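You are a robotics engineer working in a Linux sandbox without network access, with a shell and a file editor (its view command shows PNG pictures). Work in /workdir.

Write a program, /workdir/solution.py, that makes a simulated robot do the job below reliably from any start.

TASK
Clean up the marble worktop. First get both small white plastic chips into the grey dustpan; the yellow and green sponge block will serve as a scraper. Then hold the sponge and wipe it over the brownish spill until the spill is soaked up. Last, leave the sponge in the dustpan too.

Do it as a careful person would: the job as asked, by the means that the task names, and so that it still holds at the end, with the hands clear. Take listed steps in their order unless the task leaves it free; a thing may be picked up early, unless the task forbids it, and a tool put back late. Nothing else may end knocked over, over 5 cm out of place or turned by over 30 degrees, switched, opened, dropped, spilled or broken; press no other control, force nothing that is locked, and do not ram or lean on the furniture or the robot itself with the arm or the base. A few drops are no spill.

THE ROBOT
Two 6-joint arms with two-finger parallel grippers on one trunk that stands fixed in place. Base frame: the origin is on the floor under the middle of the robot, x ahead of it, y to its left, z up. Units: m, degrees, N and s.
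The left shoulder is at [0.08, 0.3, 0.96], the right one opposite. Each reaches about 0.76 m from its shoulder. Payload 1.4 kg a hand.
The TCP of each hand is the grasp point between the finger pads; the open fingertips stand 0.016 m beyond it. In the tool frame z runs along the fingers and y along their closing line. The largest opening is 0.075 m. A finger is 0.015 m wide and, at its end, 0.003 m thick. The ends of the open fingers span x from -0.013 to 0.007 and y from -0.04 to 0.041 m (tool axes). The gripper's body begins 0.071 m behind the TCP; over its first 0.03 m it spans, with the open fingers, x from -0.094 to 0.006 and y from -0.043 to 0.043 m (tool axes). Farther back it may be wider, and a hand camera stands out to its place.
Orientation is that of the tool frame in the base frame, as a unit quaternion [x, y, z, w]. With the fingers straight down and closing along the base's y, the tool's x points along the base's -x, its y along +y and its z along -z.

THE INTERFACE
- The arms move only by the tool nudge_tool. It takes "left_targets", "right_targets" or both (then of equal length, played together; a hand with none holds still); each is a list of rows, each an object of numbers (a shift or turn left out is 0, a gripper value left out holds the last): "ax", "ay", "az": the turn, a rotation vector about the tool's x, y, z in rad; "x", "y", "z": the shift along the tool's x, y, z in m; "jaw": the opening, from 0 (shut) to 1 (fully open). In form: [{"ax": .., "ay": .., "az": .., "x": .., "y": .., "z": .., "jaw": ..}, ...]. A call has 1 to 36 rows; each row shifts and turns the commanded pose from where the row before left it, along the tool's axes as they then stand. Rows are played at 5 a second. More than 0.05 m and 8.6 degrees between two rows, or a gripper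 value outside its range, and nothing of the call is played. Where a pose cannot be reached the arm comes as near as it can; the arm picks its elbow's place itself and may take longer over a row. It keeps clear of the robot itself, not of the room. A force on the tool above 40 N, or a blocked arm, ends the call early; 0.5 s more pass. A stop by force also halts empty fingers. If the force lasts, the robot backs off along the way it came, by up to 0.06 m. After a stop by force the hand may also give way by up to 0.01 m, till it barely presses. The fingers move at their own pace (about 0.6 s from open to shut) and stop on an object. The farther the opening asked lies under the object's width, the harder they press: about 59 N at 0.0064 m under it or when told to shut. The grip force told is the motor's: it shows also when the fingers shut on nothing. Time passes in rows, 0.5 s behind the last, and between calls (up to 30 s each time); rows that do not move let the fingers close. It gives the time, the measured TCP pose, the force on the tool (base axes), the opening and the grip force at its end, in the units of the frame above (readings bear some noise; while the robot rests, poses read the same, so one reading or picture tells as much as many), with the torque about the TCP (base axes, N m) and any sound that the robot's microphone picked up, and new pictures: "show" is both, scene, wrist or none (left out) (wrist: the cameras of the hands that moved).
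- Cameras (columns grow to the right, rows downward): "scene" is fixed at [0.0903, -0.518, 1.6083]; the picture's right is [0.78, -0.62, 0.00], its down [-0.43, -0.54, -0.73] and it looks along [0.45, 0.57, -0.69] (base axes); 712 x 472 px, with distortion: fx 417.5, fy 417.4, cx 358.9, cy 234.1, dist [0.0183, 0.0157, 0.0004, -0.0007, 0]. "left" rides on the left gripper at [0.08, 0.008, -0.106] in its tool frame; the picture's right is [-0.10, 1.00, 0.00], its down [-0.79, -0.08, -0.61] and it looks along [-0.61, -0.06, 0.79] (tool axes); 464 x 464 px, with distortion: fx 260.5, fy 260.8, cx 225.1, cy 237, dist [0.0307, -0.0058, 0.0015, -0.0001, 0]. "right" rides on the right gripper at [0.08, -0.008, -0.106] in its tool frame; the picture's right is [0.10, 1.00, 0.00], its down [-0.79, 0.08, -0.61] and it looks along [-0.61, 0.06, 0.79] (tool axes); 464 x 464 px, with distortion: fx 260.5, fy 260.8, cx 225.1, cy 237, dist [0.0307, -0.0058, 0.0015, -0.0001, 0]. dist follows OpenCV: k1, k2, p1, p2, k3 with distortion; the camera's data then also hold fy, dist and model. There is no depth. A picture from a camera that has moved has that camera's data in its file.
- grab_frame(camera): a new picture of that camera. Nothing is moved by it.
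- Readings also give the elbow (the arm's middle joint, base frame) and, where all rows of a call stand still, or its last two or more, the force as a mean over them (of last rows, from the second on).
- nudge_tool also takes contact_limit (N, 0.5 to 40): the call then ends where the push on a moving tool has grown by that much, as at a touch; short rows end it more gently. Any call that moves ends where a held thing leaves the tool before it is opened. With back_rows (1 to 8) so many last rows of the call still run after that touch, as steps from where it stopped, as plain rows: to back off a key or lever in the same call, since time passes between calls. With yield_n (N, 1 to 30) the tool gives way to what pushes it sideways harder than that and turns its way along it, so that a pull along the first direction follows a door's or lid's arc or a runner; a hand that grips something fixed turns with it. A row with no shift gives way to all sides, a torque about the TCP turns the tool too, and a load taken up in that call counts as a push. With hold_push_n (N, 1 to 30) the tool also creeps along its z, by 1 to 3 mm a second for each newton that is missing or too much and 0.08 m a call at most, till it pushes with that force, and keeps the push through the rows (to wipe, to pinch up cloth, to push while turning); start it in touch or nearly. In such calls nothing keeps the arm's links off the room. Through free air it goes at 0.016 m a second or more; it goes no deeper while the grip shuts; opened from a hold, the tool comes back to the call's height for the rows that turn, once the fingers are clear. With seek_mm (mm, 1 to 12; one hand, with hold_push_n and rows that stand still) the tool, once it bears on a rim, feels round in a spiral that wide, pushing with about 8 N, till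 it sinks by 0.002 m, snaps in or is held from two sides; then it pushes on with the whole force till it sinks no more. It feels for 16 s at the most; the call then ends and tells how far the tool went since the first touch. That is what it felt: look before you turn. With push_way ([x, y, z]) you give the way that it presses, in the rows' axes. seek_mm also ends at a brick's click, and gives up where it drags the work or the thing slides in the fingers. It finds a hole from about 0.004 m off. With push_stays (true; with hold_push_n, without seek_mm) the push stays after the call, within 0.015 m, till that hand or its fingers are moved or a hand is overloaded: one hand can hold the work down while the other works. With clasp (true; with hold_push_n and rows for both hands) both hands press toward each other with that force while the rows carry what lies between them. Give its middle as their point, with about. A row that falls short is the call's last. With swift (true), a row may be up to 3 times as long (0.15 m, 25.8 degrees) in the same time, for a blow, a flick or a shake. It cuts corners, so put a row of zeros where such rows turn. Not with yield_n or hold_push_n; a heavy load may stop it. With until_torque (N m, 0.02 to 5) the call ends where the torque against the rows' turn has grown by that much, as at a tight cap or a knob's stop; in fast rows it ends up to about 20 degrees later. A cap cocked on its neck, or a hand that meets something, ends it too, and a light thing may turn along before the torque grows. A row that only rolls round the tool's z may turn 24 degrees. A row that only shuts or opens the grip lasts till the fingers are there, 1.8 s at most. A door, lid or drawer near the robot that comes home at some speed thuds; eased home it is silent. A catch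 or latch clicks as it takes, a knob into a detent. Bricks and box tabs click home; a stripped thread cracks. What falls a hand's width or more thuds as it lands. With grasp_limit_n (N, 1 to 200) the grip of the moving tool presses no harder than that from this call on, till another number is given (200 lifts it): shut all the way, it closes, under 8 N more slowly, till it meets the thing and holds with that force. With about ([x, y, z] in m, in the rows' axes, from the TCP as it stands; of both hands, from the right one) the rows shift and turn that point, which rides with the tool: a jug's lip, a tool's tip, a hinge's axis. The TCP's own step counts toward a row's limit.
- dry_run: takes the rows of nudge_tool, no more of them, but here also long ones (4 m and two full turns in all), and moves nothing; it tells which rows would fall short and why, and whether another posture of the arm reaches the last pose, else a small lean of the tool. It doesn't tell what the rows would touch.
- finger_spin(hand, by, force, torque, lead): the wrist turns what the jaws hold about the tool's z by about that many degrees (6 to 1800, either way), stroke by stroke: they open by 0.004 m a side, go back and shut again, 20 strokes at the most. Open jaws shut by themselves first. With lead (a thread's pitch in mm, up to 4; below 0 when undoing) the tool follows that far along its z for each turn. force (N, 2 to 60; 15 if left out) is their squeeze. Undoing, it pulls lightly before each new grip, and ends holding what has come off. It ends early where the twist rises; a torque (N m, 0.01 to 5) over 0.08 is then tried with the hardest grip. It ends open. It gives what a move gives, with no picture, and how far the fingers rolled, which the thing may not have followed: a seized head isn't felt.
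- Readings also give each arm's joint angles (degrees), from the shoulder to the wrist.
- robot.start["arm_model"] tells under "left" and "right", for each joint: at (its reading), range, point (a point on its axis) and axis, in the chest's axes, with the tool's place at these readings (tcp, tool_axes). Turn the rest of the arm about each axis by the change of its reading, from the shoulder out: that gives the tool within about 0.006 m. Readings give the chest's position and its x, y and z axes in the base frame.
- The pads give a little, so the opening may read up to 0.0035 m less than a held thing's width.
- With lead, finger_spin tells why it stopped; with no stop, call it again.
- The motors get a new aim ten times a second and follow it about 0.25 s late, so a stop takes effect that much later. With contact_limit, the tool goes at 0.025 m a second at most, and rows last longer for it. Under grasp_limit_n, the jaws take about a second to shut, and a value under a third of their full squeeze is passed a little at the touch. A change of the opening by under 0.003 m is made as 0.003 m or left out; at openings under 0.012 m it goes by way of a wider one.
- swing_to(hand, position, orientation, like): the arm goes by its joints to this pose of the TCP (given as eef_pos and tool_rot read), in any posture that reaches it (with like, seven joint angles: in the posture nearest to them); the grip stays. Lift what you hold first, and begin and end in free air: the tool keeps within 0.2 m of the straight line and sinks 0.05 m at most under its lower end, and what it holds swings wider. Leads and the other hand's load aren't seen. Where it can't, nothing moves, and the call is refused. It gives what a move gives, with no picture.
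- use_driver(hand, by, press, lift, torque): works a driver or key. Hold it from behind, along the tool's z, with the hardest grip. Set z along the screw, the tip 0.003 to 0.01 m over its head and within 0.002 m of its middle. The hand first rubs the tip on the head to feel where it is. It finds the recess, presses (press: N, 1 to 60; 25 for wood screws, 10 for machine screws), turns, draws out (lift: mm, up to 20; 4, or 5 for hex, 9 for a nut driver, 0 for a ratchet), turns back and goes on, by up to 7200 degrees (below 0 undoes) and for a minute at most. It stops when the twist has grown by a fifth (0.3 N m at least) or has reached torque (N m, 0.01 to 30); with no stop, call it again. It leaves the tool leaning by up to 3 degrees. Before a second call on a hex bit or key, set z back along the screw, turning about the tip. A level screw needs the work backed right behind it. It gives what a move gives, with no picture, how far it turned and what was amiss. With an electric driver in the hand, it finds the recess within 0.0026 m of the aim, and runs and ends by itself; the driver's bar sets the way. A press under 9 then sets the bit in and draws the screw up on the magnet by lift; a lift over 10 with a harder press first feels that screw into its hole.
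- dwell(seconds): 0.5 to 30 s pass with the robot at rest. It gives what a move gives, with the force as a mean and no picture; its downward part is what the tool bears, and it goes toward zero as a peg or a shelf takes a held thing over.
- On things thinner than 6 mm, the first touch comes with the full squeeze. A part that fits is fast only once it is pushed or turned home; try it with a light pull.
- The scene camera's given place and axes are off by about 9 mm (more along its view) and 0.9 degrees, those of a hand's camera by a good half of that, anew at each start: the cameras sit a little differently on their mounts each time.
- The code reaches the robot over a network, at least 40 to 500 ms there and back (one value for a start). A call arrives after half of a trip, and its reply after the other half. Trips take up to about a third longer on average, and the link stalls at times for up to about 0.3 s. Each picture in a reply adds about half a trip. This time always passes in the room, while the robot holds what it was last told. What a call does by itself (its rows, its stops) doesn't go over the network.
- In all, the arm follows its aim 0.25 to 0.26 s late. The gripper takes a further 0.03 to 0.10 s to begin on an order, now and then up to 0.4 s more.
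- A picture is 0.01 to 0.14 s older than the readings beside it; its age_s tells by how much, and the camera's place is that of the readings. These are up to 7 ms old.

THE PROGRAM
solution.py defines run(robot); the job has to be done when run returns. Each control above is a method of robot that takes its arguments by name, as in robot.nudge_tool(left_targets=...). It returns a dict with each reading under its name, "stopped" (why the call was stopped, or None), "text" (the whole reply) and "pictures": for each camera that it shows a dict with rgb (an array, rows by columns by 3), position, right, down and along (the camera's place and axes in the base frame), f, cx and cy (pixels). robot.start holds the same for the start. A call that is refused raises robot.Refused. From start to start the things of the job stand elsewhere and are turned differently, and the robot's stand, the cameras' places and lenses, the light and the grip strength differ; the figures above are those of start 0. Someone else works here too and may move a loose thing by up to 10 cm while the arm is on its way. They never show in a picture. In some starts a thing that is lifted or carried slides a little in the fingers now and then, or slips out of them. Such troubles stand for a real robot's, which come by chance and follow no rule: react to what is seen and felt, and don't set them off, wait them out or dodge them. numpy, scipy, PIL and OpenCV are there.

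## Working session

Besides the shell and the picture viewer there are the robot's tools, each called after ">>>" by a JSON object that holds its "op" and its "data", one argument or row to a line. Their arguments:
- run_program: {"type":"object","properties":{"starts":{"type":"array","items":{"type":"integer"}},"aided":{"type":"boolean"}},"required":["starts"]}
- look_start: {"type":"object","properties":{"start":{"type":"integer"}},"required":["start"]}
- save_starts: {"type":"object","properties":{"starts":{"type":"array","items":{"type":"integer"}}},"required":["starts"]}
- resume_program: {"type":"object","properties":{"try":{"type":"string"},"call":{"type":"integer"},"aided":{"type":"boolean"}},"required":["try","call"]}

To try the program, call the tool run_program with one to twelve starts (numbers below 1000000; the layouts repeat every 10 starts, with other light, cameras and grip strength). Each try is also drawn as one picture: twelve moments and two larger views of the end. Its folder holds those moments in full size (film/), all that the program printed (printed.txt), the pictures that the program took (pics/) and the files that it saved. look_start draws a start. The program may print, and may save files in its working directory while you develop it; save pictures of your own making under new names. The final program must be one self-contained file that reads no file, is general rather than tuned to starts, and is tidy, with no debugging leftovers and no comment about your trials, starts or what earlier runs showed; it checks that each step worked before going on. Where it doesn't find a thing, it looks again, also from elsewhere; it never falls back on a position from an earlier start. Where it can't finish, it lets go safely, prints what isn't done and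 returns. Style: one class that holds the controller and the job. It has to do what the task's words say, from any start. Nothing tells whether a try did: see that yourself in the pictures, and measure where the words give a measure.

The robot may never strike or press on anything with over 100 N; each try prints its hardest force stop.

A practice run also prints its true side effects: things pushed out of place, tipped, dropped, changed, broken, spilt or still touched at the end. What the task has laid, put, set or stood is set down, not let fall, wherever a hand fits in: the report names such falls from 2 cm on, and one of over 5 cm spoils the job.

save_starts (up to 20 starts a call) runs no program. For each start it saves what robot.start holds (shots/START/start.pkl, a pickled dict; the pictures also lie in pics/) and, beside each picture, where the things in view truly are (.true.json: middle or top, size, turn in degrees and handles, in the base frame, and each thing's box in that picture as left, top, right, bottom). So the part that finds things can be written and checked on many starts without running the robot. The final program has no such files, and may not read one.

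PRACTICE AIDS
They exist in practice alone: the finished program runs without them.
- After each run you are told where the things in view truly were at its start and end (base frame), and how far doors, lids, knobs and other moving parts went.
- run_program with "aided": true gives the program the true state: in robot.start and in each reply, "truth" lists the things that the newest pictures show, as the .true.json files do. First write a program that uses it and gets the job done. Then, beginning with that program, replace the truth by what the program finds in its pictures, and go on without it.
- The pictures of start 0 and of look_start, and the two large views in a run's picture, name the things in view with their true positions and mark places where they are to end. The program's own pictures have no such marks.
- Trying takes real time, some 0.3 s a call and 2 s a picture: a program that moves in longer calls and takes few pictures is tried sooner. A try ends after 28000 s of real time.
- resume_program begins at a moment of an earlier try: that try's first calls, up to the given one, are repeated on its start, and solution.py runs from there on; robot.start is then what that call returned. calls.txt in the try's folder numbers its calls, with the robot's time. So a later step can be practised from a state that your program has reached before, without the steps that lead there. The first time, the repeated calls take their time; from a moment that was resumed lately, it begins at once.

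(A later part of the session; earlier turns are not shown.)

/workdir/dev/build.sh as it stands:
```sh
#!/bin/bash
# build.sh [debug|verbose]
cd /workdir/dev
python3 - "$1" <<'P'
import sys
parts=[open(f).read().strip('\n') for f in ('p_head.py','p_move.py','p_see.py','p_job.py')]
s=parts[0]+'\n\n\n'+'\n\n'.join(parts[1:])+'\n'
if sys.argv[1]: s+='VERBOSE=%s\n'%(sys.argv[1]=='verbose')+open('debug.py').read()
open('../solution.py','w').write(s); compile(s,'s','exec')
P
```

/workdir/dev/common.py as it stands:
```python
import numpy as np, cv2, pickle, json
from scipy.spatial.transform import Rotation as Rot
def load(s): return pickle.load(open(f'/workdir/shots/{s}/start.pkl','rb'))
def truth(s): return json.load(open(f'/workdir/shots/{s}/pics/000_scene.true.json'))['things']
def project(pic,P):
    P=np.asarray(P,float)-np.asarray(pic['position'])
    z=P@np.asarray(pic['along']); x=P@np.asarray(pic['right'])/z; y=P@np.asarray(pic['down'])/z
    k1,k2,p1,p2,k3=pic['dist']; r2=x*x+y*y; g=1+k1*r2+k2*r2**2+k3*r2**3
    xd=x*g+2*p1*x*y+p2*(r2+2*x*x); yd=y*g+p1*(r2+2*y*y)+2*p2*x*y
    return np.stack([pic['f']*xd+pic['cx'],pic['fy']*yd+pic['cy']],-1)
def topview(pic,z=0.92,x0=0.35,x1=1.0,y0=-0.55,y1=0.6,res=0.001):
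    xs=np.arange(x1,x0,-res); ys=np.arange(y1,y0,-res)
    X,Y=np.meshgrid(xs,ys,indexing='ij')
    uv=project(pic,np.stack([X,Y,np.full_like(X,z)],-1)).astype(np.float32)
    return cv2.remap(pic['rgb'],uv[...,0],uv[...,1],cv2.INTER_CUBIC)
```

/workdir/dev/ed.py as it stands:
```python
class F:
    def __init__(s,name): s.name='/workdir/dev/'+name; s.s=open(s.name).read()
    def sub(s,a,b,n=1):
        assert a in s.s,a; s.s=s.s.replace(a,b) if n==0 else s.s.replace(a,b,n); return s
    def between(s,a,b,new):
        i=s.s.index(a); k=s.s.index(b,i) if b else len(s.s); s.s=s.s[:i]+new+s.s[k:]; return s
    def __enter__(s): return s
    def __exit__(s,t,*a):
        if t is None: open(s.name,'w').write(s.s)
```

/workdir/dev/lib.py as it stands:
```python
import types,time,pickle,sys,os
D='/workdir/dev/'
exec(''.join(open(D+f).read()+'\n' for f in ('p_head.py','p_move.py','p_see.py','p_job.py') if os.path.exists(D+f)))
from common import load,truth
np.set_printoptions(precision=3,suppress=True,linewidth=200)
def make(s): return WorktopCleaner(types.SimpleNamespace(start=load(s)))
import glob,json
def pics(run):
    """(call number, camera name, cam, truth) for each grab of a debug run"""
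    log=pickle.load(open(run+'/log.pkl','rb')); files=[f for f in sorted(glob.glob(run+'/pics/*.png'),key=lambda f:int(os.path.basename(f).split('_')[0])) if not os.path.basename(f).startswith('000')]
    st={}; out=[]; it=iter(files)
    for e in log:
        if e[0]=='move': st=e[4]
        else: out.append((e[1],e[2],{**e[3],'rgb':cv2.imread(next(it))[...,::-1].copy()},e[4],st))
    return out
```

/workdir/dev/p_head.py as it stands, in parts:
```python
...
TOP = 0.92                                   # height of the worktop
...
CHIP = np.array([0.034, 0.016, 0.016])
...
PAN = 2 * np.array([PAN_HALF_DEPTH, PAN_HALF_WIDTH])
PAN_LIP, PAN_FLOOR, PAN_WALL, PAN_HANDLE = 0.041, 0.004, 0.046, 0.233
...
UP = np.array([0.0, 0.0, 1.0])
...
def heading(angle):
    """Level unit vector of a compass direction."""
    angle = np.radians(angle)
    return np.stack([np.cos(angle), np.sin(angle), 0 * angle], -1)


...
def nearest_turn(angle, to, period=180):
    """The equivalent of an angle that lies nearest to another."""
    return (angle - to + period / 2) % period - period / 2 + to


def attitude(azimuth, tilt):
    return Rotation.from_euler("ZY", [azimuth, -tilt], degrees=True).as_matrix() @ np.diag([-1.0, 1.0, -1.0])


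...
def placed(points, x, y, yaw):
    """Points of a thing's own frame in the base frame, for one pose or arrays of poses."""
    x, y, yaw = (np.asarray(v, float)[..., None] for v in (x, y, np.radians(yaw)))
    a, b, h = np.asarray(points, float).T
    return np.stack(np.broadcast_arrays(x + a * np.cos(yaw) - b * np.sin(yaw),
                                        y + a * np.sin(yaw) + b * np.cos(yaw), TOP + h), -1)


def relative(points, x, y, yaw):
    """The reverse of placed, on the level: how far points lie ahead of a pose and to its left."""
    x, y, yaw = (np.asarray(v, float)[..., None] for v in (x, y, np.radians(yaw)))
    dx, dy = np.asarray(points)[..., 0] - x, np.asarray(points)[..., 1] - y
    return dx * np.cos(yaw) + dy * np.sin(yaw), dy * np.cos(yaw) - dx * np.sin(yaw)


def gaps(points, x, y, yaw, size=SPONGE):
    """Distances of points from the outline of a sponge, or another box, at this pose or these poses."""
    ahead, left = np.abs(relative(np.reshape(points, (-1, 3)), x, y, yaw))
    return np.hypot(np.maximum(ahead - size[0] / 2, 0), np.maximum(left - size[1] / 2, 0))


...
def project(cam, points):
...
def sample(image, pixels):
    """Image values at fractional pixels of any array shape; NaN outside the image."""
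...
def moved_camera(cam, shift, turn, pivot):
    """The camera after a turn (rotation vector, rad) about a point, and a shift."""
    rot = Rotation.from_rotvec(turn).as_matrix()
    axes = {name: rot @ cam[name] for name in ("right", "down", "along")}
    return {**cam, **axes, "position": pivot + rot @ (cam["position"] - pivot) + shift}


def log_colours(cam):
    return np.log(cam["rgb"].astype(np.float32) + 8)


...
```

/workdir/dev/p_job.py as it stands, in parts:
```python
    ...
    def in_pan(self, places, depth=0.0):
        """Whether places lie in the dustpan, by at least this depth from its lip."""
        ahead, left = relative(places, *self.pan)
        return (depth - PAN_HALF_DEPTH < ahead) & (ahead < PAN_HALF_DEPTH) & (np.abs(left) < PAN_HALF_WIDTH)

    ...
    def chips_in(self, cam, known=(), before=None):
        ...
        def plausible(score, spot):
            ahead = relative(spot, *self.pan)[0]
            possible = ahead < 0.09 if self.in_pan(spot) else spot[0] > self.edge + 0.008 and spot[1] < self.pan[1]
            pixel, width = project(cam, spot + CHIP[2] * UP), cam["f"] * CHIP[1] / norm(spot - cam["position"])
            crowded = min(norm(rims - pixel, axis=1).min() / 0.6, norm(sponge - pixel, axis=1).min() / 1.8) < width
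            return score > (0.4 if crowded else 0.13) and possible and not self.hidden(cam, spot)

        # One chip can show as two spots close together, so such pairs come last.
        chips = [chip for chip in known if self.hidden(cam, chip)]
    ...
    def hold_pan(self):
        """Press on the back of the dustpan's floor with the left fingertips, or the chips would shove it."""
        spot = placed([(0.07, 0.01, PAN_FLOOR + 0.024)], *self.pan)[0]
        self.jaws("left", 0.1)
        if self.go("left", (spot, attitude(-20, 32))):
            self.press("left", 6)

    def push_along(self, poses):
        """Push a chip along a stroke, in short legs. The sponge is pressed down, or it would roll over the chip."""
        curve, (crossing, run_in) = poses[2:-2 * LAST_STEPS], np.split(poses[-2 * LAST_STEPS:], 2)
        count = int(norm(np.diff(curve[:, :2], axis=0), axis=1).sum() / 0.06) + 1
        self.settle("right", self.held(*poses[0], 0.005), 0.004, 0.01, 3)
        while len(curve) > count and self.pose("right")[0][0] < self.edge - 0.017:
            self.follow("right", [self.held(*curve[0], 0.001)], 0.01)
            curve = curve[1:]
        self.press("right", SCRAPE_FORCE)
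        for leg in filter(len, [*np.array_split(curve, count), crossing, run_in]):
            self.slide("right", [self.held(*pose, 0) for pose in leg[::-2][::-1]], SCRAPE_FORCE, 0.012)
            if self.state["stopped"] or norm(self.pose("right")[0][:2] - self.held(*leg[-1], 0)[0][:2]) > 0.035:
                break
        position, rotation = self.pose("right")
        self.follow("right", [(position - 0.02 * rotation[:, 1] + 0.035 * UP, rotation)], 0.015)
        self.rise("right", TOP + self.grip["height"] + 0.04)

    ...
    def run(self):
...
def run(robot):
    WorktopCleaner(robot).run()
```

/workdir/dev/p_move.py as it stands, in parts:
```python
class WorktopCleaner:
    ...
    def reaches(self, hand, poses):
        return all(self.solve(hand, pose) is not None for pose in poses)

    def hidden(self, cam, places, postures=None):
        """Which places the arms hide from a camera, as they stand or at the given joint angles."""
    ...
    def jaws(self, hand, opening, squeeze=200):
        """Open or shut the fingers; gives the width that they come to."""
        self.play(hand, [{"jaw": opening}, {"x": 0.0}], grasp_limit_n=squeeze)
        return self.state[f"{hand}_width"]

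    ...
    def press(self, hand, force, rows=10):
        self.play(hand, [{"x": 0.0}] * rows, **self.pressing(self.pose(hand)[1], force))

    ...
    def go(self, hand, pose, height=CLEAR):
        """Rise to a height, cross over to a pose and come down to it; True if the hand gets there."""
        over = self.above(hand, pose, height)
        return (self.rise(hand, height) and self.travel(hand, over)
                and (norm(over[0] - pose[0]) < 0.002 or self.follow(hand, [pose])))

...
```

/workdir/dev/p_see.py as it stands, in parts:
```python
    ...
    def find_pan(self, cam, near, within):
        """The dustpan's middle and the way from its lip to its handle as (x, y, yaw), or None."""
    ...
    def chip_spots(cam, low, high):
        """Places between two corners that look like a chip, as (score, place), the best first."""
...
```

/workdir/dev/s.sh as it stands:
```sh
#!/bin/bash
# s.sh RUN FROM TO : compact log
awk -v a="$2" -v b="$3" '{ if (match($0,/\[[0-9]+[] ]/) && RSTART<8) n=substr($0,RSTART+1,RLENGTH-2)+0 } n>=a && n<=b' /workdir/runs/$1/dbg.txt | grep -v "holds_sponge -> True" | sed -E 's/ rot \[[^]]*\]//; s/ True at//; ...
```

View /tmp/v.png

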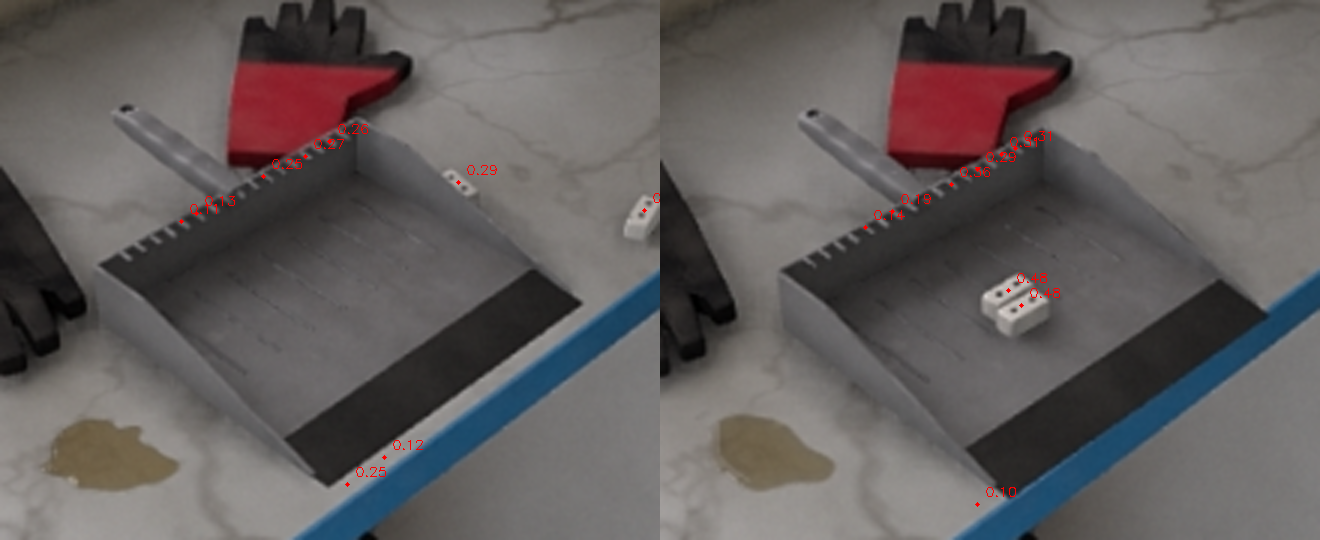

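```bash
cd /workdir/dev && ./s.sh 015_start1 140 147; ./s.sh 015_start1 255 268; echo; ./s.sh 015_start9 148 169; echo; ./s.sh 015_start8 203 215
```

```text
[140] find_pan -> [0.579 -0.017 78.5] 0.62 
[140] chips_in -> ([0.543 -0.374 0.92], [0.633 -0.282 0.92]) 
[140 210s] scrape_once [0.633 -0.282 0.92] <(23, 3)>
 [140 210s] hold_pan
 [141] jaws -> 0.0083 
 [142] l [0.528 0.08 1.] err [-0. 0. 5.] F [2.0, -0.2, 1.0] w 0.0083
 !! 143 None ["left hand out of reach, approached as far as the arm can: row 3 (row 3: the arm can't take that pose from this posture; short by 0.019 
 [143] l [0.572 0.059 0.969] err [-11. 5. 21.] F [-8.2, 3.9, -1.6] w 0.0081
 [144] l press [0.57 0.058 0.933] F [12.0, -5.3, 5.9] w 0.0081
 [145] r [0.549 -0.604 1.001] err [2. -1. 16.] F [-5.7, 4.1, -1.5] w 0.0335
 [146] r [0.622 -0.354 0.983] err [-4. -1. -2.] F [-6.9, 0.2, -2.3] w 0.0335
 [147] r [0.642 -0.355 0.988] err [2. -0. 4.] F [-10.2, 1.8, -2.6] w 0.0335
 T sponge [0.634, -0.35, 0.952] 0.978
 [255] l [0.486 0.034 0.984] err [0. 1. -13.] F [7.2, -7.5, 3.0] w 0.0749
 [256] find_pan -> [0.585 -0.06 20.438] 0.61 
 [256 414s] lift_pan_along left (0.095, 45) ([0.585 -0.06 20.438], [0.58 -0.037 10.844], [0.614 -0.068 1.25])
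 [257] l [0.527 0.047 0.963] err [-1. -2. 14.] F [-8.0, 6.5, -1.8] w 0.0749
 [258] l [0.529 0.049 0.953] err [1. -0. 4.] F [-3.9, 1.9, -0.5] w 0.0749
 [259] l [0.528 0.049 0.939] err [-0. 0. -2.] F [0.5, -0.8, 1.5] w 0.0749
 [260] jaws -> 0.0029 
 !! 261 stopped in row 4 (left hand): the held thing left the tool; the commanded pose is now the measured one ["left joints allow a turn about the to
 [261] l False at [0.524 0.052 0.967] err [-3. 3. -4.] F [1.2, -1.2, -0.8] w 0.0
 [262] jaws -> 0.0749 
 [263] l [0.505 0.043 0.989] err [0. -1. -6.] F [0.3, 1.0, -2.9] w 0.0749
 [264] l [0.493 0.051 1.025] err [0. 1. -0.] F [7.1, -6.8, 4.4] w 0.0749
 [265] l [0.163 0.525 1.026] err [-3. -1. 1.] F [2.5, 3.8, 4.1] w 0.0749
 T corner [0.575, -0.051, 0.932] -23.0 1 [0.924, 0.94]
 T dustpa [0.633, -0.027, 0.952] -159.0 0 [0.92, 0.984] C=[0.576 -0.049 0.952]
 T corner [0.568, -0.09, 0.932] -32.0 1 [0.924, 0.941]
 [266] find_pan -> [0.579 -0.05 20.188] 0.63 
 [267] l [0.476 0.044 1.013] err [-4. 0. 3.] F [-3.4, 4.8, -2.1] w 0.0749
 [268] l [0.481 0.042 0.999] err [1. -2. 2.] F [2.1, -3.2, 2.7] w 0.0749

 [148] r [0.64 -0.354 0.977] err [1. 1. 1.] F [0.7, -0.6, 1.0] w 0.036
 T sponge [0.649, -0.353, 0.974] 0.995
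 [150] r [0.641 -0.353 0.942] err [1. 1. -9.] F [9.8, -1.4, 2.2] w 0.036
 [151] r [0.639 -0.354 0.946] err [-1. 1. -5.] F [-2.6, 0.6, -2.4] w 0.036
 [152] r [0.64 -0.354 0.951] err [0. 1. 0.] F [12.8, -2.6, 2.6] w 0.036
 [153] r press [0.642 -0.355 0.939] F [3.7, -0.6, 2.3] w 0.036
 [154] r [0.636 -0.305 0.935] err [16. -17. -4.] F [7.6, -2.9, 4.0] w 0.0363
 [155] r [0.592 -0.243 0.936] err [1. 8. 1.] F [6.3, -2.6, 3.5] w 0.0363
 [156] r [0.557 -0.211 0.936] err [0. 0. 0.] F [1.8, -1.5, 2.7] w 0.0363
 [157] r [0.585 -0.161 0.932] err [-8. -10. -4.] F [-8.6, -5.2, 5.6] w 0.0363
 [158] r [0.579 -0.037 0.939] err [6. 14. 7.] F [-6.6, -6.3, 3.8] w 0.0363
 [159] r False at [0.569 -0.044 0.947] err [-14. 13. -27.] F [-5.3, -1.1, -0.9] w 0.036
 [160] r [0.563 -0.049 0.974] err [-6. -5. -12.] F [-8.6, -4.2, -3.0] w 0.036
 [161] r [0.569 -0.046 0.978] err [1. -1. -8.] F [7.9, 4.8, 2.6] w 0.036
 T sponge [0.577, -0.04, 0.971] 0.995
 [163] l [0.524 0.059 1.006] err [1. -0. -19.] F [-9.9, 5.1, -5.9] w 0.0076
 [164] l [0.524 0.059 1.026] err [1. -0. 1.] F [-9.6, 5.3, -5.2] w 0.0076
 [165] l [0.164 0.525 1.028] err [-2. -1. 3.] F [0.5, -0.9, -1.8] w 0.0076
 [166] jaws -> 0.0749 
 [166 250s] lookout right <(12, 3)>
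 [167] r [0.499 -0.447 0.977] err [0. -0. -3.] F [4.2, -0.4, 0.6] w 0.036
 T sponge [0.507, -0.452, 0.974] 0.995
 T corner [0.654, 0.078, 0.931] -105.0 90 [0.923, 0.939]
 T dustpa [0.546, 0.056, 0.952] -91.0 0 [0.92, 0.984] C=[0.545 -0.005 0.952]
 T corner [0.547, 0.006, 0.932] -20.0 1 [0.924, 0.94]
 [169] find_pan -> [0.544 -0.015 90.] 0.76 
 [169] chips_in -> ([0.549 0.001 0.92], [0.566 -0.002 0.92]) 
[169] handover_spot -> [0.47 -0.135 -15.] 
[169 253s] place_sponge right 0.4705 -0.135 -15

 [203] find_pan -> [0.547 0.095 89.] 0.73 
 [203 346s] lift_pan_along right (0.13, 43) ([0.547 0.095 89.], [0.526 0.087 79.083], [0.514 0.087 69.167], [0.506 0.087 59.25])
 [204] r [0.426 0.115 0.95] err [0. -2. -4.] F [-9.8, -8.8, -3.7] w 0.0746
 [205] r [0.427 0.119 0.949] err [2. 2. 4.] F [2.0, 1.9, 2.7] w 0.0746
 [206] jaws -> 0.0028 
 [207] r [0.416 0.11 0.958] err [-9. -7. -17.] F [-1.4, -0.9, -3.0] w 0.0028
 [208] r [0.422 0.116 0.965] err [-3. -1. -11.] F [-7.4, -6.6, -5.9] w 0.0028
 !! 209 stopped in row 6 (right hand): the held thing left the tool; the commanded pose is now the measured one ["right joints allow a turn about the 
 [209] r False at [0.42 0.144 0.998] err [9. -22. 23.] F [1.4, 0.5, 1.4] w 0.0
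 [210] jaws -> 0.0749 
 [211] r [0.412 0.124 0.989] err [-2. 2. -6.] F [6.0, 6.9, 2.0] w 0.0749
 [212] r [0.413 0.123 1.033] err [1. -2. 8.] F [-3.4, -1.9, -1.1] w 0.0749
 [213] r [0.171 -0.529 1.026] err [6. -3. 1.] F [2.3, -2.6, 1.8] w 0.0749
 T corner [0.43, 0.061, 0.933] -173.0 1 [0.925, 0.941]
 T dustpa [0.543, 0.159, 0.952] -96.0 0 [0.92, 0.984] C=[0.537 0.098 0.952]
 T corner [0.51, 0.121, 0.932] -10.0 91 [0.924, 0.94]
 [214] find_pan -> [0.54 0.097 84.75] 0.77 
 [215] r [0.42 0.078 1.012] err [5. -5. 2.] F [-2.2, -1.5, 0.1] w 0.0749
```

```bash
cd /workdir/dev && cat > e3.py <<'E'
from ed import F
with F('p_job.py') as f:
    f.sub('''            ahead = relative(spot, *self.pan)[0]
            possible = ahead < 0.09 if self.in_pan(spot) else spot[0] > self.edge + 0.008 and spot[1] < self.pan[1]
''','''            comb = gaps(spot, *self.pan, PAN) < 0.035 and relative(spot, *self.pan)[0] > 0.09
            possible = self.in_pan(spot) or (spot[0] > self.edge + 0.008 and spot[1] < self.pan[1])
''')
    f.sub('''and possible and not self.hidden(cam, spot)

''','''and possible and not comb and not self.hidden(cam, spot)

''')
    f.between('''        spot = placed([(0.07, 0.01,''','    def push_along','''        poses = [(spot, attitude(-20, 32)) for spot in
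                 placed([(0.07, left, PAN_FLOOR + 0.024) for left in (0.01, 0.025, 0.04, 0.055)], *self.pan)]
        self.jaws("left", 0.1)
        if self.go("left", next((pose for pose in poses if self.reaches("left", [pose])), poses[-1])):
            self.press("left", 6)

''')
E
python3 e3.py && ./build.sh debug
```

```text
(no output)
```

>>> {"op": "run_program", "data": {
  "starts": [10,11,12,13,14,15,16,17,18,19,21,29],
  "aided": true
}}

```text
start 10: the program ran to its end; ended at 750 s after 458 calls; force stops 0; side effects: none; picture: runs/016_start10/film.png
truly, at the start (base frame, m): corner block middle [0.648, -0.13, 0.928], turned 149.0 degrees; dustpan middle [0.628, 0.04, 0.952], turned -180.0 degrees; corner block middle [0.648, -0.298, 0.928], turned 171.0 degrees; sponge middle [0.528, 0.438, 0.936]; top near drawer runner middle [0.705, -0.356, 0.818], slid to 0.0 (shut 0.0, open 0.4)
truly, at the end (base frame, m): corner block middle [0.574, 0.047, 0.932], turned 119.0 degrees; dustpan middle [0.632, 0.032, 0.952], turned -179.0 degrees; corner block middle [0.58, 0.069, 0.932], turned 120.0 degrees; sponge middle [0.546, -0.021, 0.942]
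truly, parts that move: top near drawer runner slides from 0 (shut) to 400 (open) mm: 0 at the start, 0 to 0 on the way, 0 at the end; worktop drill direction switch slides from -4 (shut) to 4 (open) mm: 4 at the start, 4 to 4 on the way, 4 at the end; worktop drill trigger slides from 0 (shut) to 7 (open) mm: -0 at the start, -0 to -0 on the way, -0 at the end
undone 0 {'take_sponge': 7, 'scrape_once': 2, 'lift_pan_along': 8, 'wipe ': 2, 'holds_sponge -> False': 0, 'locate_sponge': 0, 'topple': 0} !! 1 []

start 11: the program ran to its end; ended at 364 s after 230 calls; force stops 0; side effects: grout sponge tipped; dustpan was pushed out of place; picture: runs/016_start11/film.png
truly, at the start (base frame, m): corner block middle [0.636, -0.285, 0.928], turned 59.0 degrees; dustpan middle [0.678, -0.06, 0.952], turned -180.0 degrees; corner block middle [0.546, -0.377, 0.928], turned 39.0 degrees; sponge middle [0.571, 0.269, 0.936]; work glove middle [0.796, 0.323, 0.929]; work glove middle [0.83, -0.23, 0.929]
truly, at the end (base frame, m): corner block middle [0.619, 0.001, 0.932], turned -2.0 degrees; dustpan middle [0.6, 0.047, 0.952], turned -103.0 degrees; corner block middle [0.606, -0.015, 0.932], turned -2.0 degrees; sponge middle [0.531, -0.09, 0.941]
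truly, parts that move: worktop drill direction switch slides from -4 (shut) to 4 (open) mm: 4 at the start, 4 to 4 on the way, 4 at the end; worktop drill trigger slides from 0 (shut) to 7 (open) mm: -0 at the start, -0 to -0 on the way, -0 at the end; top near drawer runner slides from 0 (shut) to 400 (open) mm: 0 at the start, 0 to 0 on the way, 0 at the end
undone 3 {'take_sponge': 4, 'scrape_once': 2, 'lift_pan_along': 2, 'wipe ': 0, 'holds_sponge -> False': 0, 'locate_sponge': 1, 'topple': 1} !! 1 ["Stopped: the sponge can't be found.", 'Not done: scrape the chips into the dustpan and put it back; wipe up the spill; leave the sponge in the dustpan.']

start 12: the program ran to its end; ended at 509 s after 316 calls; force stops 0; side effects: none; picture: runs/016_start12/film.png
truly, at the start (base frame, m): corner block middle [0.584, -0.17, 0.928], turned 69.0 degrees; dustpan middle [0.628, -0.01, 0.952], turned -180.0 degrees; corner block middle [0.619, -0.295, 0.928], turned -41.0 degrees; sponge middle [0.587, 0.327, 0.936]; work glove middle [0.746, 0.373, 0.929]
truly, at the end (base frame, m): corner block middle [0.576, -0.017, 0.932], turned -41.0 degrees; dustpan middle [0.623, -0.023, 0.952], turned 178.0 degrees; corner block middle [0.555, -0.034, 0.932], turned -112.0 degrees; sponge middle [0.568, 0.033, 0.94]
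truly, parts that move: worktop drill direction switch slides from -4 (shut) to 4 (open) mm: 4 at the start, 4 to 4 on the way, 4 at the end; worktop drill trigger slides from 0 (shut) to 7 (open) mm: -0 at the start, -0 to -0 on the way, -0 at the end; middle near drawer runner slides from 0 (shut) to 400 (open) mm: 0 at the start, 0 to 0 on the way, 0 at the end
undone 0 {'take_sponge': 5, 'scrape_once': 2, 'lift_pan_along': 4, 'wipe ': 2, 'holds_sponge -> False': 0, 'locate_sponge': 0, 'topple': 0} !! 0 []

start 13: the program ran to its end; ended at 594 s after 330 calls; force stops 0; side effects: none; picture: runs/016_start13/film.png
truly, at the start (base frame, m): corner block middle [0.553, -0.315, 0.928], turned 73.0 degrees; dustpan middle [0.628, -0.01, 0.952], turned -180.0 degrees; corner block middle [0.624, -0.283, 0.928], turned 111.0 degrees; sponge middle [0.502, 0.409, 0.936]; work glove middle [0.746, 0.373, 0.929]
truly, at the end (base frame, m): corner block middle [0.575, 0.017, 0.932], turned -15.0 degrees; dustpan middle [0.63, -0.023, 0.952], turned -177.0 degrees; sponge middle [0.547, -0.019, 0.951]
truly, parts that move: worktop drill trigger slides from 0 (shut) to 7 (open) mm: -0 at the start, -0 to -0 on the way, -0 at the end; worktop drill direction switch slides from -4 (shut) to 4 (open) mm: 4 at the start, 4 to 4 on the way, 4 at the end
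undone 0 {'take_sponge': 5, 'scrape_once': 2, 'lift_pan_along': 4, 'wipe ': 2, 'holds_sponge -> False': 0, 'locate_sponge': 0, 'topple': 0} !! 1 []

start 14: the program ran to its end; ended at 562 s after 325 calls; force stops 0; side effects: none; picture: runs/016_start14/film.png
truly, at the start (base frame, m): corner block middle [0.48, -0.227, 0.928], turned -73.0 degrees; dustpan middle [0.628, -0.01, 0.952], turned -180.0 degrees; corner block middle [0.595, -0.157, 0.928], turned 168.0 degrees; sponge middle [0.565, 0.408, 0.936]; work glove middle [0.746, 0.373, 0.929]
truly, at the end (base frame, m): corner block middle [0.542, 0.023, 0.932], turned -4.0 degrees; dustpan middle [0.614, -0.02, 0.952], turned 179.0 degrees; corner block middle [0.627, 0.054, 0.931], turned 23.0 degrees; sponge middle [0.526, -0.032, 0.942]
truly, parts that move: worktop drill direction switch slides from -4 (shut) to 4 (open) mm: 4 at the start, 4 to 4 on the way, 4 at the end; worktop drill trigger slides from 0 (shut) to 7 (open) mm: -0 at the start, -0 to -0 on the way, -0 at the end; top near drawer runner slides from 0 (shut) to 400 (open) mm: 0 at the start, 0 to 0 on the way, 0 at the end
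undone 0 {'take_sponge': 5, 'scrape_once': 2, 'lift_pan_along': 4, 'wipe ': 2, 'holds_sponge -> False': 0, 'locate_sponge': 0, 'topple': 0} !! 1 []

start 15: the program ran to its end; ended at 1228 s after 677 calls; force stops 0; side effects: none; picture: runs/016_start15/film.png
truly, at the start (base frame, m): corner block middle [0.661, -0.21, 0.928], turned -22.0 degrees; dustpan middle [0.628, -0.01, 0.952], turned -180.0 degrees; corner block middle [0.644, -0.325, 0.928], turned -76.0 degrees; sponge middle [0.496, 0.407, 0.936]
truly, at the end (base frame, m): corner block middle [0.582, 0.003, 0.932], turned -69.0 degrees; dustpan middle [0.626, -0.03, 0.952], turned -179.0 degrees; corner block middle [0.599, 0.006, 0.932], turned -67.0 degrees; sponge middle [0.538, -0.038, 0.942]
truly, parts that move: worktop drill trigger slides from 0 (shut) to 7 (open) mm: -0 at the start, -0 to -0 on the way, -0 at the end; worktop drill direction switch slides from -4 (shut) to 4 (open) mm: 4 at the start, 4 to 4 on the way, 4 at the end; top near drawer runner slides from 0 (shut) to 400 (open) mm: 0 at the start, 0 to 0 on the way, 0 at the end
undone 1 {'take_sponge': 10, 'scrape_once': 4, 'lift_pan_along': 12, 'wipe ': 2, 'holds_sponge -> False': 0, 'locate_sponge': 0, 'topple': 0} !! 3 ['Not done: scrape the chips into the dustpan and put it back.']

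start 16: the program ran to its end; ended at 551 s after 334 calls; force stops 0; side effects: none; picture: runs/016_start16/film.png
truly, at the start (base frame, m): corner block middle [0.658, -0.285, 0.928], turned -128.0 degrees; dustpan middle [0.628, -0.01, 0.952], turned -180.0 degrees; corner block middle [0.463, -0.243, 0.928], turned -43.0 degrees; sponge middle [0.576, 0.402, 0.936]; work glove middle [0.746, 0.373, 0.929]
truly, at the end (base frame, m): corner block middle [0.6, -0.004, 0.932], turned 88.0 degrees; dustpan middle [0.622, -0.018, 0.952], turned 177.0 degrees; corner block middle [0.574, 0.001, 0.932], turned -10.0 degrees; sponge middle [0.532, -0.029, 0.942]
truly, parts that move: worktop drill direction switch slides from -4 (shut) to 4 (open) mm: 4 at the start, 4 to 4 on the way, 4 at the end; worktop drill trigger slides from 0 (shut) to 7 (open) mm: -0 at the start, -0 to -0 on the way, -0 at the end; top near drawer runner slides from 0 (shut) to 400 (open) mm: 0 at the start, 0 to 0 on the way, 0 at the end
undone 0 {'take_sponge': 5, 'scrape_once': 2, 'lift_pan_along': 4, 'wipe ': 2, 'holds_sponge -> False': 0, 'locate_sponge': 0, 'topple': 0} !! 1 []

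start 17: the program ran to its end; ended at 918 s after 593 calls; force stops 0; side effects: none; picture: runs/016_start17/film.png
truly, at the start (base frame, m): corner block middle [0.47, -0.252, 0.928], turned -84.0 degrees; dustpan middle [0.628, -0.01, 0.952], turned -180.0 degrees; corner block middle [0.532, -0.324, 0.928], turned -94.0 degrees; sponge middle [0.561, 0.324, 0.936]; work glove middle [0.746, 0.373, 0.929]
truly, at the end (base frame, m): corner block middle [0.564, -0.003, 0.932], turned -80.0 degrees; dustpan middle [0.625, -0.01, 0.952], turned -180.0 degrees; corner block middle [0.582, -0.007, 0.932], turned -80.0 degrees; sponge middle [0.577, 0.048, 0.94]
truly, parts that move: worktop drill trigger slides from 0 (shut) to 7 (open) mm: -0 at the start, -0 to -0 on the way, -0 at the end; top near drawer runner slides from 0 (shut) to 400 (open) mm: 0 at the start, 0 to 0 on the way, 0 at the end; worktop drill direction switch slides from -4 (shut) to 4 (open) mm: 4 at the start, 4 to 4 on the way, 4 at the end
undone 1 {'take_sponge': 9, 'scrape_once': 2, 'lift_pan_along': 12, 'wipe ': 2, 'holds_sponge -> False': 0, 'locate_sponge': 0, 'topple': 0} !! 0 ['Not done: scrape the chips into the dustpan and put it back.']

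start 18: the program ran to its end; ended at 498 s after 322 calls; force stops 0; side effects: none; picture: runs/016_start18/film.png
truly, at the start (base frame, m): corner block middle [0.52, -0.132, 0.928], turned 75.0 degrees; dustpan middle [0.628, 0.04, 0.952], turned -180.0 degrees; corner block middle [0.544, -0.175, 0.928], turned 11.0 degrees; sponge middle [0.496, 0.41, 0.936]; top near drawer runner middle [0.705, -0.356, 0.818], slid to 0.0 (shut 0.0, open 0.4)
truly, at the end (base frame, m): corner block middle [0.535, 0.131, 0.932], turned 114.0 degrees; dustpan middle [0.623, 0.033, 0.952], turned 178.0 degrees; corner block middle [0.572, 0.058, 0.932], turned -75.0 degrees; sponge middle [0.556, -0.01, 0.94]
truly, parts that move: top near drawer runner slides from 0 (shut) to 400 (open) mm: 0 at the start, 0 to 0 on the way, 0 at the end; worktop drill trigger slides from 0 (shut) to 7 (open) mm: -0 at the start, -0 to -0 on the way, -0 at the end; worktop drill direction switch slides from -4 (shut) to 4 (open) mm: 4 at the start, 4 to 4 on the way, 4 at the end
undone 0 {'take_sponge': 5, 'scrape_once': 2, 'lift_pan_along': 4, 'wipe ': 2, 'holds_sponge -> False': 0, 'locate_sponge': 0, 'topple': 0} !! 0 []

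start 19: the program ran to its end; ended at 647 s after 335 calls; force stops 1, the hardest at 40 N; side effects: none; picture: runs/016_start19/film.png
truly, at the start (base frame, m): corner block middle [0.597, -0.217, 0.928], turned -141.0 degrees; dustpan middle [0.628, -0.06, 0.952], turned -180.0 degrees; corner block middle [0.63, -0.27, 0.928], turned -66.0 degrees; sponge middle [0.526, 0.254, 0.936]; work glove middle [0.746, 0.323, 0.929]
truly, at the end (base frame, m): corner block middle [0.56, -0.018, 0.932], turned 138.0 degrees; dustpan middle [0.63, -0.065, 0.952], turned -179.0 degrees; corner block middle [0.561, 0.003, 0.932], turned -41.0 degrees; sponge middle [0.549, -0.075, 0.941]
truly, parts that move: worktop drill direction switch slides from -4 (shut) to 4 (open) mm: 4 at the start, 4 to 4 on the way, 4 at the end; worktop drill trigger slides from 0 (shut) to 7 (open) mm: -0 at the start, -0 to -0 on the way, -0 at the end
undone 0 {'take_sponge': 5, 'scrape_once': 3, 'lift_pan_along': 4, 'wipe ': 2, 'holds_sponge -> False': 0, 'locate_sponge': 0, 'topple': 0} !! 1 []

start 21: the program ran to its end; ended at 524 s after 323 calls; force stops 0; side effects: none; picture: runs/016_start21/film.png
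truly, at the start (base frame, m): corner block middle [0.636, -0.285, 0.928], turned 59.0 degrees; dustpan middle [0.678, -0.06, 0.952], turned -180.0 degrees; corner block middle [0.546, -0.377, 0.928], turned 39.0 degrees; sponge middle [0.571, 0.269, 0.936]; work glove middle [0.796, 0.323, 0.929]; work glove middle [0.83, -0.23, 0.929]
truly, at the end (base frame, m): corner block middle [0.591, -0.064, 0.932], turned -69.0 degrees; dustpan middle [0.675, -0.067, 0.952], turned 179.0 degrees; corner block middle [0.613, -0.092, 0.932], turned -64.0 degrees; sponge middle [0.598, 0.007, 0.941]
truly, parts that move: worktop drill direction switch slides from -4 (shut) to 4 (open) mm: 4 at the start, 4 to 4 on the way, 4 at the end; worktop drill trigger slides from 0 (shut) to 7 (open) mm: -0 at the start, -0 to -0 on the way, -0 at the end; top near drawer runner slides from 0 (shut) to 400 (open) mm: 0 at the start, 0 to 0 on the way, 0 at the end
undone 0 {'take_sponge': 5, 'scrape_once': 2, 'lift_pan_along': 4, 'wipe ': 2, 'holds_sponge -> False': 0, 'locate_sponge': 0, 'topple': 0} !! 1 []

start 29: the program ran to its end; ended at 541 s after 294 calls; force stops 0; side effects: none; picture: runs/016_start29/film.png
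truly, at the start (base frame, m): corner block middle [0.597, -0.217, 0.928], turned -141.0 degrees; dustpan middle [0.628, -0.06, 0.952], turned -180.0 degrees; corner block middle [0.63, -0.27, 0.928], turned -66.0 degrees; sponge middle [0.526, 0.254, 0.936]; work glove middle [0.746, 0.323, 0.929]
truly, at the end (base frame, m): corner block middle [0.566, -0.078, 0.932], turned 123.0 degrees; dustpan middle [0.628, -0.072, 0.952], turned 180.0 degrees; corner block middle [0.544, -0.049, 0.932], turned 126.0 degrees; sponge middle [0.588, -0.017, 0.94]
truly, parts that move: worktop drill direction switch slides from -4 (shut) to 4 (open) mm: 4 at the start, 4 to 4 on the way, 4 at the end; worktop drill trigger slides from 0 (shut) to 7 (open) mm: -0 at the start, -0 to -0 on the way, -0 at the end
undone 0 {'take_sponge': 5, 'scrape_once': 1, 'lift_pan_along': 4, 'wipe ': 2, 'holds_sponge -> False': 0, 'locate_sponge': 0, 'topple': 0} !! 0 []
```

```bash
cd /workdir/dev && for r in 10 11 13 14 15 16 19 21; do echo "== $r"; grep -n '!!' ../runs/016_start$r/dbg.txt | cut -c1-170; done; ./s.sh 016_start11 196 232 | cut -c1-140
```

```text
== 10
86:   !! 74 None ["left hand out of reach, approached as far as the arm can: row 1 (row 1: the arm can't take that pose from this posture; short by 0.0 m and 5.0 degrees)
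== 11
16:  !! 12 None ["left hand out of reach, approached as far as the arm can: row 1 (row 1: the arm can't take that pose from this posture; short by 0.0 m and 3.0 degrees)"
== 13
81:   !! 69 None ["left hand out of reach, approached as far as the arm can: row 1 (row 1: the arm can't take that pose from this posture; short by 0.0 m and 5.0 degrees)
== 14
305:   !! 245 stopped in row 11 (right hand): the held thing left the tool; the commanded pose is now the measured one ["right joints allow a turn about the tool's z of: 
== 15
79:   !! 67 None ["left hand out of reach, approached as far as the arm can: row 1 (row 1: the arm can't take that pose from this posture; short by 0.0 m and 5.0 degrees)
360:   !! 286 None ["left hand out of reach, approached as far as the arm can: row 1 (row 1: the arm can't take that pose from this posture; short by 0.0 m and 6.0 degree
535:   !! 424 None ["left hand out of reach, approached as far as the arm can: row 1 (row 1: the arm can't take that pose from this posture; short by 0.0 m and 6.0 degree
== 16
79:   !! 67 stopped in row 3 (left hand): the held thing left the tool; the commanded pose is now the measured one ["left joints allow a turn about the tool's z of: [210.
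== 19
188:  !! 154 stopped in row 6 (right hand): the force on the tool passed its limit at 40 N (the readings are from after the stop); the commanded pose is now the measured 
== 21
335:   !! 262 None ["left hand out of reach, approached as far as the arm can: row 1 (row 1: the arm can't take that pose from this posture; short by 0.0 m and 5.0 degree
 [196] r False at [0.572 -0.038 0.952] err [-11. 16. -29.] F [-11.9, -6.1, -3.1] w 0.0256
 [197] r [0.565 -0.04 0.979] err [-7. -2. -12.] F [-5.5, -2.8, -3.0] w 0.0256
 T sponge [0.557, -0.051, 0.98] 1.021
 [199] l False at [0.538 0.079 0.98] err [1. -1. -30.] F [-4.2, 1.9, -4.2] w 0.0084
 [200] l [0.537 0.081 1.008] err [-0. 1. -2.] F [-4.7, 2.0, -4.4] w 0.0084
 [201] l [0.167 0.53 1.027] err [1. 4. 2.] F [2.3, 3.3, 2.3] w 0.0084
 [202] jaws -> 0.075 
 [202 325s] lookout right <(12, 3)>
 [203] r [0.56 -0.447 0.97] err [2. 0. -12.] F [10.6, -3.5, 2.7] w 0.0256
 [204] r [0.557 -0.446 0.98] err [-0. 0. -0.] F [5.3, -1.6, 1.6] w 0.0256
 T sponge [0.554, -0.44, 0.984] 1.021
 T corner [0.619, 0.001, 0.932] -2.0 1 [0.924, 0.94]
 T dustpa [0.6, 0.047, 0.952] -103.0 0 [0.92, 0.984] C=[0.586 -0.013 0.952]
 T corner [0.606, -0.015, 0.932] -2.0 1 [0.924, 0.94]
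 [206] find_pan -> [0.586 -0.006 76.75] 0.50 
 [206] chips_in -> ([0.619 0.002 0.92], [0.606 -0.013 0.92]) 
[206] handover_spot -> [0.529 -0.1 -30.] 
[206 329s] place_sponge right 0.5293 -0.1 -30
 [207] r [0.517 -0.095 0.989] err [-2. -1. 7.] F [-3.2, -3.4, -1.4] w 0.0256
 [208] r [0.518 -0.094 0.976] err [-1. 0. 1.] F [-4.3, -4.2, -1.7] w 0.0256
 T sponge [0.515, -0.1, 0.986] 1.022
 [210] r [0.519 -0.094 0.959] err [1. -0. 0.] F [4.5, 3.6, 3.2] w 0.0256
 [211] r [0.52 -0.094 0.946] err [1. -0. 0.] F [5.1, 3.6, 3.6] w 0.0256
 [211 338s] let_go right
 [212] jaws -> 0.075 
 [213] r [0.519 -0.095 0.999] err [-1. -1. 4.] F [-8.0, -5.9, -4.5] w 0.075
 T sponge [0.514, -0.104, 0.955] 0.99
 [214] sight_sponge -> {at=[0.514 -0.103 0.918], yaw=325.4, lean=[0.003 -0.029], standing=True, whole=True, misfit=0.009017, doubt=0.008881}
 [214 341s] take_sponge right ((36, 0.012), (42, 0.012), (45, 0.012), (45, 0.026))
 [215] r [0.52 -0.095 1.021] err [0. -0. -4.] F [-8.4, -5.2, -5.9] w 0.075
 [216] r [0.48 -0.108 1.031] err [3. 1. -1.] F [5.6, 4.6, 4.2] w 0.075
 [217] r [0.488 -0.103 1.037] err [-2. -1. 5.] F [-7.7, -6.2, -6.0] w 0.075
 [218] r [0.491 -0.102 1.025] err [0. 0. -2.] F [6.1, 4.2, 4.1] w 0.075
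 [219] sight_sponge -> {at=[0.513 -0.104 0.915], yaw=325.3, lean=[0.009 -0.03], standing=True, whole=True, misfit=0.007769, doubt=0.008018} 
 [219 346s] topple_sponge right -34.71 (42, 0.012)
 [220] jaws -> 0 
 [221] r [0.499 -0.078 0.995] err [0. 0. 0.] F [-6.6, -6.3, 0.2] w 0.0
 [222] r False at [0.544 -0.049 0.991] err [18. 15. 9.] F [-3.1, -2.1, 0.6] w 0.0
 [223] r [0.507 -0.072 1.] err [-10. -9. -14.] F [8.6, 7.3, 4.5] w 0.0
 [224] r [0.511 -0.068 1.013] err [-6. -5. -0.] F [-2.7, -3.6, -3.3] w 0.0
 [225] jaws -> 0.075 
 [225 354s] locate_sponge right
 [226] r [0.165 -0.526 1.021] err [-0. 0. -4.] F [2.1, -3.0, 3.5] w 0.075
 T sponge [0.531, -0.09, 0.941] 0.961
 [227] sponge_in -> None 
 [228] r [0.165 -0.524 1.054] err [-1. 2. -1.] F [0.7, 1.4, -4.3] w 0.075
 [229] r [0.164 -0.524 1.077] err [-1. 0. 1.] F [0.0, 2.5, -3.0] w 0.075
Stopped: the sponge can't be found.
[230] r [0.166 -0.528 1.026] err [0. -2. 1.] F [1.8, -4.4, 3.9] w 0.075
Not done: scrape the chips into the dustpan and put it back; wipe up the spill; leave the sponge in the dustpan.
mounts {'left': array([-0.002, 0.002, -0.005]), 'right': array([0.006, 0.003, -0.006])} leans {'left': array([2.869, 2.71 , -3.182]), 'right
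```

```bash
cd /workdir/dev && for r in 10 15 17 13; do echo == $r; grep "chips_in\|scrape_once\|spot_in_pan" ../runs/016_start$r/dbg.txt | cut -c1-110 | head -32; done
```

```text
== 10
[35] chips_in -> ([ 0.647 -0.126  0.92 ], [ 0.647 -0.292  0.92 ])  
[98] chips_in -> ([ 0.647 -0.126  0.92 ], [ 0.647 -0.292  0.92 ])  
[146] chips_in -> ([ 0.645 -0.129  0.92 ], [ 0.644 -0.296  0.92 ])  
[146 216s] scrape_once [ 0.644 -0.296  0.92 ] <(23, 3)>
 [173] chips_in -> ([ 0.645 -0.129  0.92 ], [0.509 0.092 0.92 ])  
[173 267s] scrape_once [ 0.645 -0.129  0.92 ] <(23, 3)>
 [200] chips_in -> ([0.506 0.098 0.92 ], [0.527 0.09  0.92 ])  
[273] chips_in -> ([0.567 0.051 0.92 ], [0.46  0.025 0.92 ])  
[309] chips_in -> ([0.504 0.103 0.92 ], [0.524 0.094 0.92 ])  
[403] chips_in -> ([0.571 0.048 0.92 ], [0.662 0.025 0.92 ])  
[446] spot_in_pan -> [  0.544  -0.013 -13.   ]  
== 15
[30] chips_in -> ([ 0.656 -0.219  0.92 ], [ 0.638 -0.337  0.92 ])  
[89] chips_in -> ([ 0.656 -0.219  0.92 ], [ 0.638 -0.337  0.92 ])  
[144] chips_in -> ([ 0.665 -0.203  0.92 ], [ 0.649 -0.317  0.92 ])  
[144 234s] scrape_once [ 0.649 -0.317  0.92 ] <(23, 3)>
 [172] chips_in -> ([0.521 0.035 0.92 ], [ 0.665 -0.203  0.92 ])  
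[172 291s] scrape_once [ 0.665 -0.203  0.92 ] <(23, 3)>
 [197] chips_in -> ([0.521 0.041 0.92 ], [0.62  0.118 0.92 ])  
[271] chips_in -> ([ 0.573 -0.007  0.92 ], [0.466 0.047 0.92 ])  
[309] chips_in -> ([0.519 0.052 0.92 ], [0.613 0.109 0.92 ])  
[410] chips_in -> ([ 0.572 -0.003  0.92 ], [0.464 0.047 0.92 ])  
[447] chips_in -> ([0.52  0.052 0.92 ], [ 0.476 -0.064  0.92 ])  
[497] chips_in -> ([0.52  0.052 0.92 ], [ 0.476 -0.064  0.92 ])  
[497 889s] scrape_once [ 0.476 -0.064  0.92 ] <(8, 3)>
 [522] chips_in -> ([0.525 0.046 0.92 ], [ 0.476 -0.064  0.92 ])  
[522 939s] scrape_once [ 0.476 -0.064  0.92 ] <(8, 3)>
 [546] chips_in -> ([0.52  0.061 0.92 ], [0.603 0.106 0.92 ])  
[621] chips_in -> ([0.583 0.004 0.92 ], [0.464 0.05  0.92 ])  
[664] spot_in_pan -> [  0.542  -0.029 -28.   ]  
== 17
[30] chips_in -> ([ 0.538 -0.31   0.92 ], [ 0.478 -0.238  0.92 ])  
[90] chips_in -> ([ 0.538 -0.31   0.92 ], [ 0.478 -0.238  0.92 ])  
[144] chips_in -> ([ 0.536 -0.317  0.92 ], [ 0.475 -0.244  0.92 ])  
[144 196s] scrape_once [ 0.536 -0.317  0.92 ] <(23, 3)>
 [171] chips_in -> ([0.541 0.038 0.92 ], [ 0.475 -0.244  0.92 ])  
[171 244s] scrape_once [ 0.475 -0.244  0.92 ] <(23, 3)>
 [198] chips_in -> ([0.546 0.033 0.92 ], [0.599 0.106 0.92 ])  
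[272] chips_in -> ([0.574 0.    0.92 ], [0.474 0.056 0.92 ])  
[308] chips_in -> ([0.542 0.036 0.92 ], [0.594 0.11  0.92 ])  
[403] chips_in -> ([0.573 0.003 0.92 ], [0.474 0.056 0.92 ])  
[438] chips_in -> ([0.537 0.037 0.92 ], [0.616 0.106 0.92 ])  
[532] chips_in -> ([0.57 0.   0.92], [0.472 0.065 0.92 ])  
[581] spot_in_pan -> [  0.582   0.05  -15.25 ]  
== 13
[30] chips_in -> ([ 0.635 -0.295  0.92 ], [ 0.562 -0.327  0.92 ])  
[92] chips_in -> ([ 0.635 -0.295  0.92 ], [ 0.563 -0.327  0.92 ])  
[145] chips_in -> ([ 0.622 -0.278  0.92 ], [ 0.55  -0.308  0.92 ])  
[145 242s] scrape_once [ 0.55  -0.308  0.92 ] <(23, 3)>
 [171] chips_in -> ([0.511 0.036 0.92 ], [ 0.622 -0.278  0.92 ])  
[171 296s] scrape_once [ 0.622 -0.278  0.92 ] <(23, 3)>
 [199] chips_in -> ([0.55  0.029 0.92 ], [0.511 0.036 0.92 ])  
[275] chips_in -> ([0.578 0.013 0.92 ], [ 0.575 -0.026  0.92 ])  
[317] spot_in_pan -> [  0.55   -0.015 -28.5  ]  1.4s
```

```bash
cd /workdir/dev && cat > cases.py <<'E'
# collects chips_in cases from aided debug runs -> cases.pkl
import sys,re; sys.path.insert(0,'/workdir/dev')
from lib import *
from multiprocessing import Pool
def one(run):
    txt=open(run+'/dbg.txt').read(); P={p[0]:p for p in pics(run) if p[1]=='scene'}
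    m=re.search(r"scene \[(.*?)\] edge ([\d.]+)",txt); err=np.array(m.group(1).split(),float)
    s=int(run.split('start')[1]); j=make(s if s<60 else s%10); out=[]; before={}; last=None
    for n in map(int,re.findall(r"\[(\d+)\] chips_in",txt)):
        if n not in P or not P[n][3]: continue
        _,_,cam,tr,st=P[n]; cam=moved_camera(cam,err[:3],err[3:],cam['position'])
        pan=[t for t in tr if t['name']=='dustpan']
        if not pan: continue
        C=np.array(pan[0]['centre'])+0.0615*heading(pan[0]['yaw']); true=np.r_[C[:2],nearest_turn(pan[0]['yaw']+180,40,360)]
        p=j.find_pan(cam,true,0.05); p=true if p is None else p
        chips=[np.array(t['centre']) for t in tr if t['name']=='corner block']; off=(p-true)*[1,1,0]
        chips=[np.r_[(c+off)[:2],TOP] for c in chips]
        key='home' if abs(p[2])<30 else 'turned'
        out.append(dict(run=os.path.basename(run),n=n,s=s,cam=cam,pan=p,edge=float(m.group(2)),state=st,chips=chips,before=before.get(key)))
        if key not in before: before[key]={'rgb':P[n+1][2]['rgb'] if n+1 in P else cam['rgb'],'chips':[project(cam,c) for c in chips]}
    return out
if __name__=='__main__':
    with Pool(8) as p: R=sum(p.map(one,sorted(sum((glob.glob(f'/workdir/runs/{a}_start*') for a in sys.argv[1:]),[]))),[])
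    pickle.dump(R,open('/workdir/dev/cases.pkl','wb')); print(len(R))
E
python3 cases.py 013 015 016
cat > t18.py <<'E'
import sys; sys.path.insert(0,'/workdir/dev')
from lib import *
from multiprocessing import Pool
def setup(c):
    j=make(c['s'] if c['s']<60 else c['s']%10); j.state.update(c['state']); j.pan=c['pan']; j.edge=c['edge']; return j
def one(c):
    j=setup(c); cam=c['cam']; out=[]
    g=log_colours(cam).min(2)
    sp=j.chip_spots(cam,(j.edge-0.04,-0.55),(j.edge+0.27,j.pan[1]+0.13))
    def br(p): return np.sort(sample(g,project(cam,p+CHIP[2]*UP+np.array([(a,b,0) for a in range(-6,7,3) for b in range(-6,7,3)])/1000)))[-10:].mean()
    ref=max([br(p) for s,p in sp if min([norm(p-t) for t in c['chips']]+[1])<0.012]+[0])
    for s,p in sp:
        if s<0.13 or gaps(p,*j.pan,PAN)>0.02: continue
        d=min([norm(p-t) for t in c['chips']]+[1]); a,l=np.ravel(relative(p,*j.pan))
        out.append(('T' if d<0.011 else 'dup' if d<0.032 else 'F',round(float(s),2),round(float(br(p)-ref),2),round(a,3),round(l,3),c['run'],c['n']))
    return out
if __name__=='__main__':
    with Pool(8) as p: R=sum(p.map(one,pickle.load(open('cases.pkl','rb'))),[])
    for k in ('T','dup','F'):
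        r=[x for x in R if x[0]==k and x[3]<0.09]; print(k,len(r),'score pct',np.percentile([x[1] for x in r],[0,5,25,50,75,95,100]),'bright',np.percentile([x[2] for x in r],[0,5,25,50,75,95,100]))
    for x in sorted([x for x in R if x[0]=='T'],key=lambda x:x[1])[:12]: print(*x)
    for x in sorted([x for x in R if x[0]=='F' and x[3]<0.09],key=lambda x:-x[1])[:22]: print(*x)
E
python3 t18.py
```

```text
multiprocessing.pool.RemoteTraceback: 
"""
Traceback (most recent call last):
  File "/workdir/dev/cases.py", line 7, in one
    m=re.search(r"scene \[(.*?)\] edge ([\d.]+)",txt); err=np.array(m.group(1).split(),float)
                                                                    ^^^^^^^
AttributeError: 'NoneType' object has no attribute 'group'
"""

The above exception was the direct cause of the following exception:

Traceback (most recent call last):
  File "/workdir/dev/cases.py", line 23, in <module>
    with Pool(8) as p: R=sum(p.map(one,sorted(sum((glob.glob(f'/workdir/runs/{a}_start*') for a in sys.argv[1:]),[]))),[])
                             ~~~~~^^^^^^^^^^^^^^^^^^^^^^^^^^^^^^^^^^^^^^^^^^^^^^^^^^^^^^^^^^^^^^^^^^^^^^^^^^^^^^^^^^^^
AttributeError: 'NoneType' object has no attribute 'group'
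Traceback (most recent call last):
  File "/workdir/dev/t18.py", line 18, in <module>
    with Pool(8) as p: R=sum(p.map(one,pickle.load(open('cases.pkl','rb'))),[])
                                                   ~~~~^^^^^^^^^^^^^^^^^^
FileNotFoundError: [Errno 2] No such file or directory: 'cases.pkl'
```

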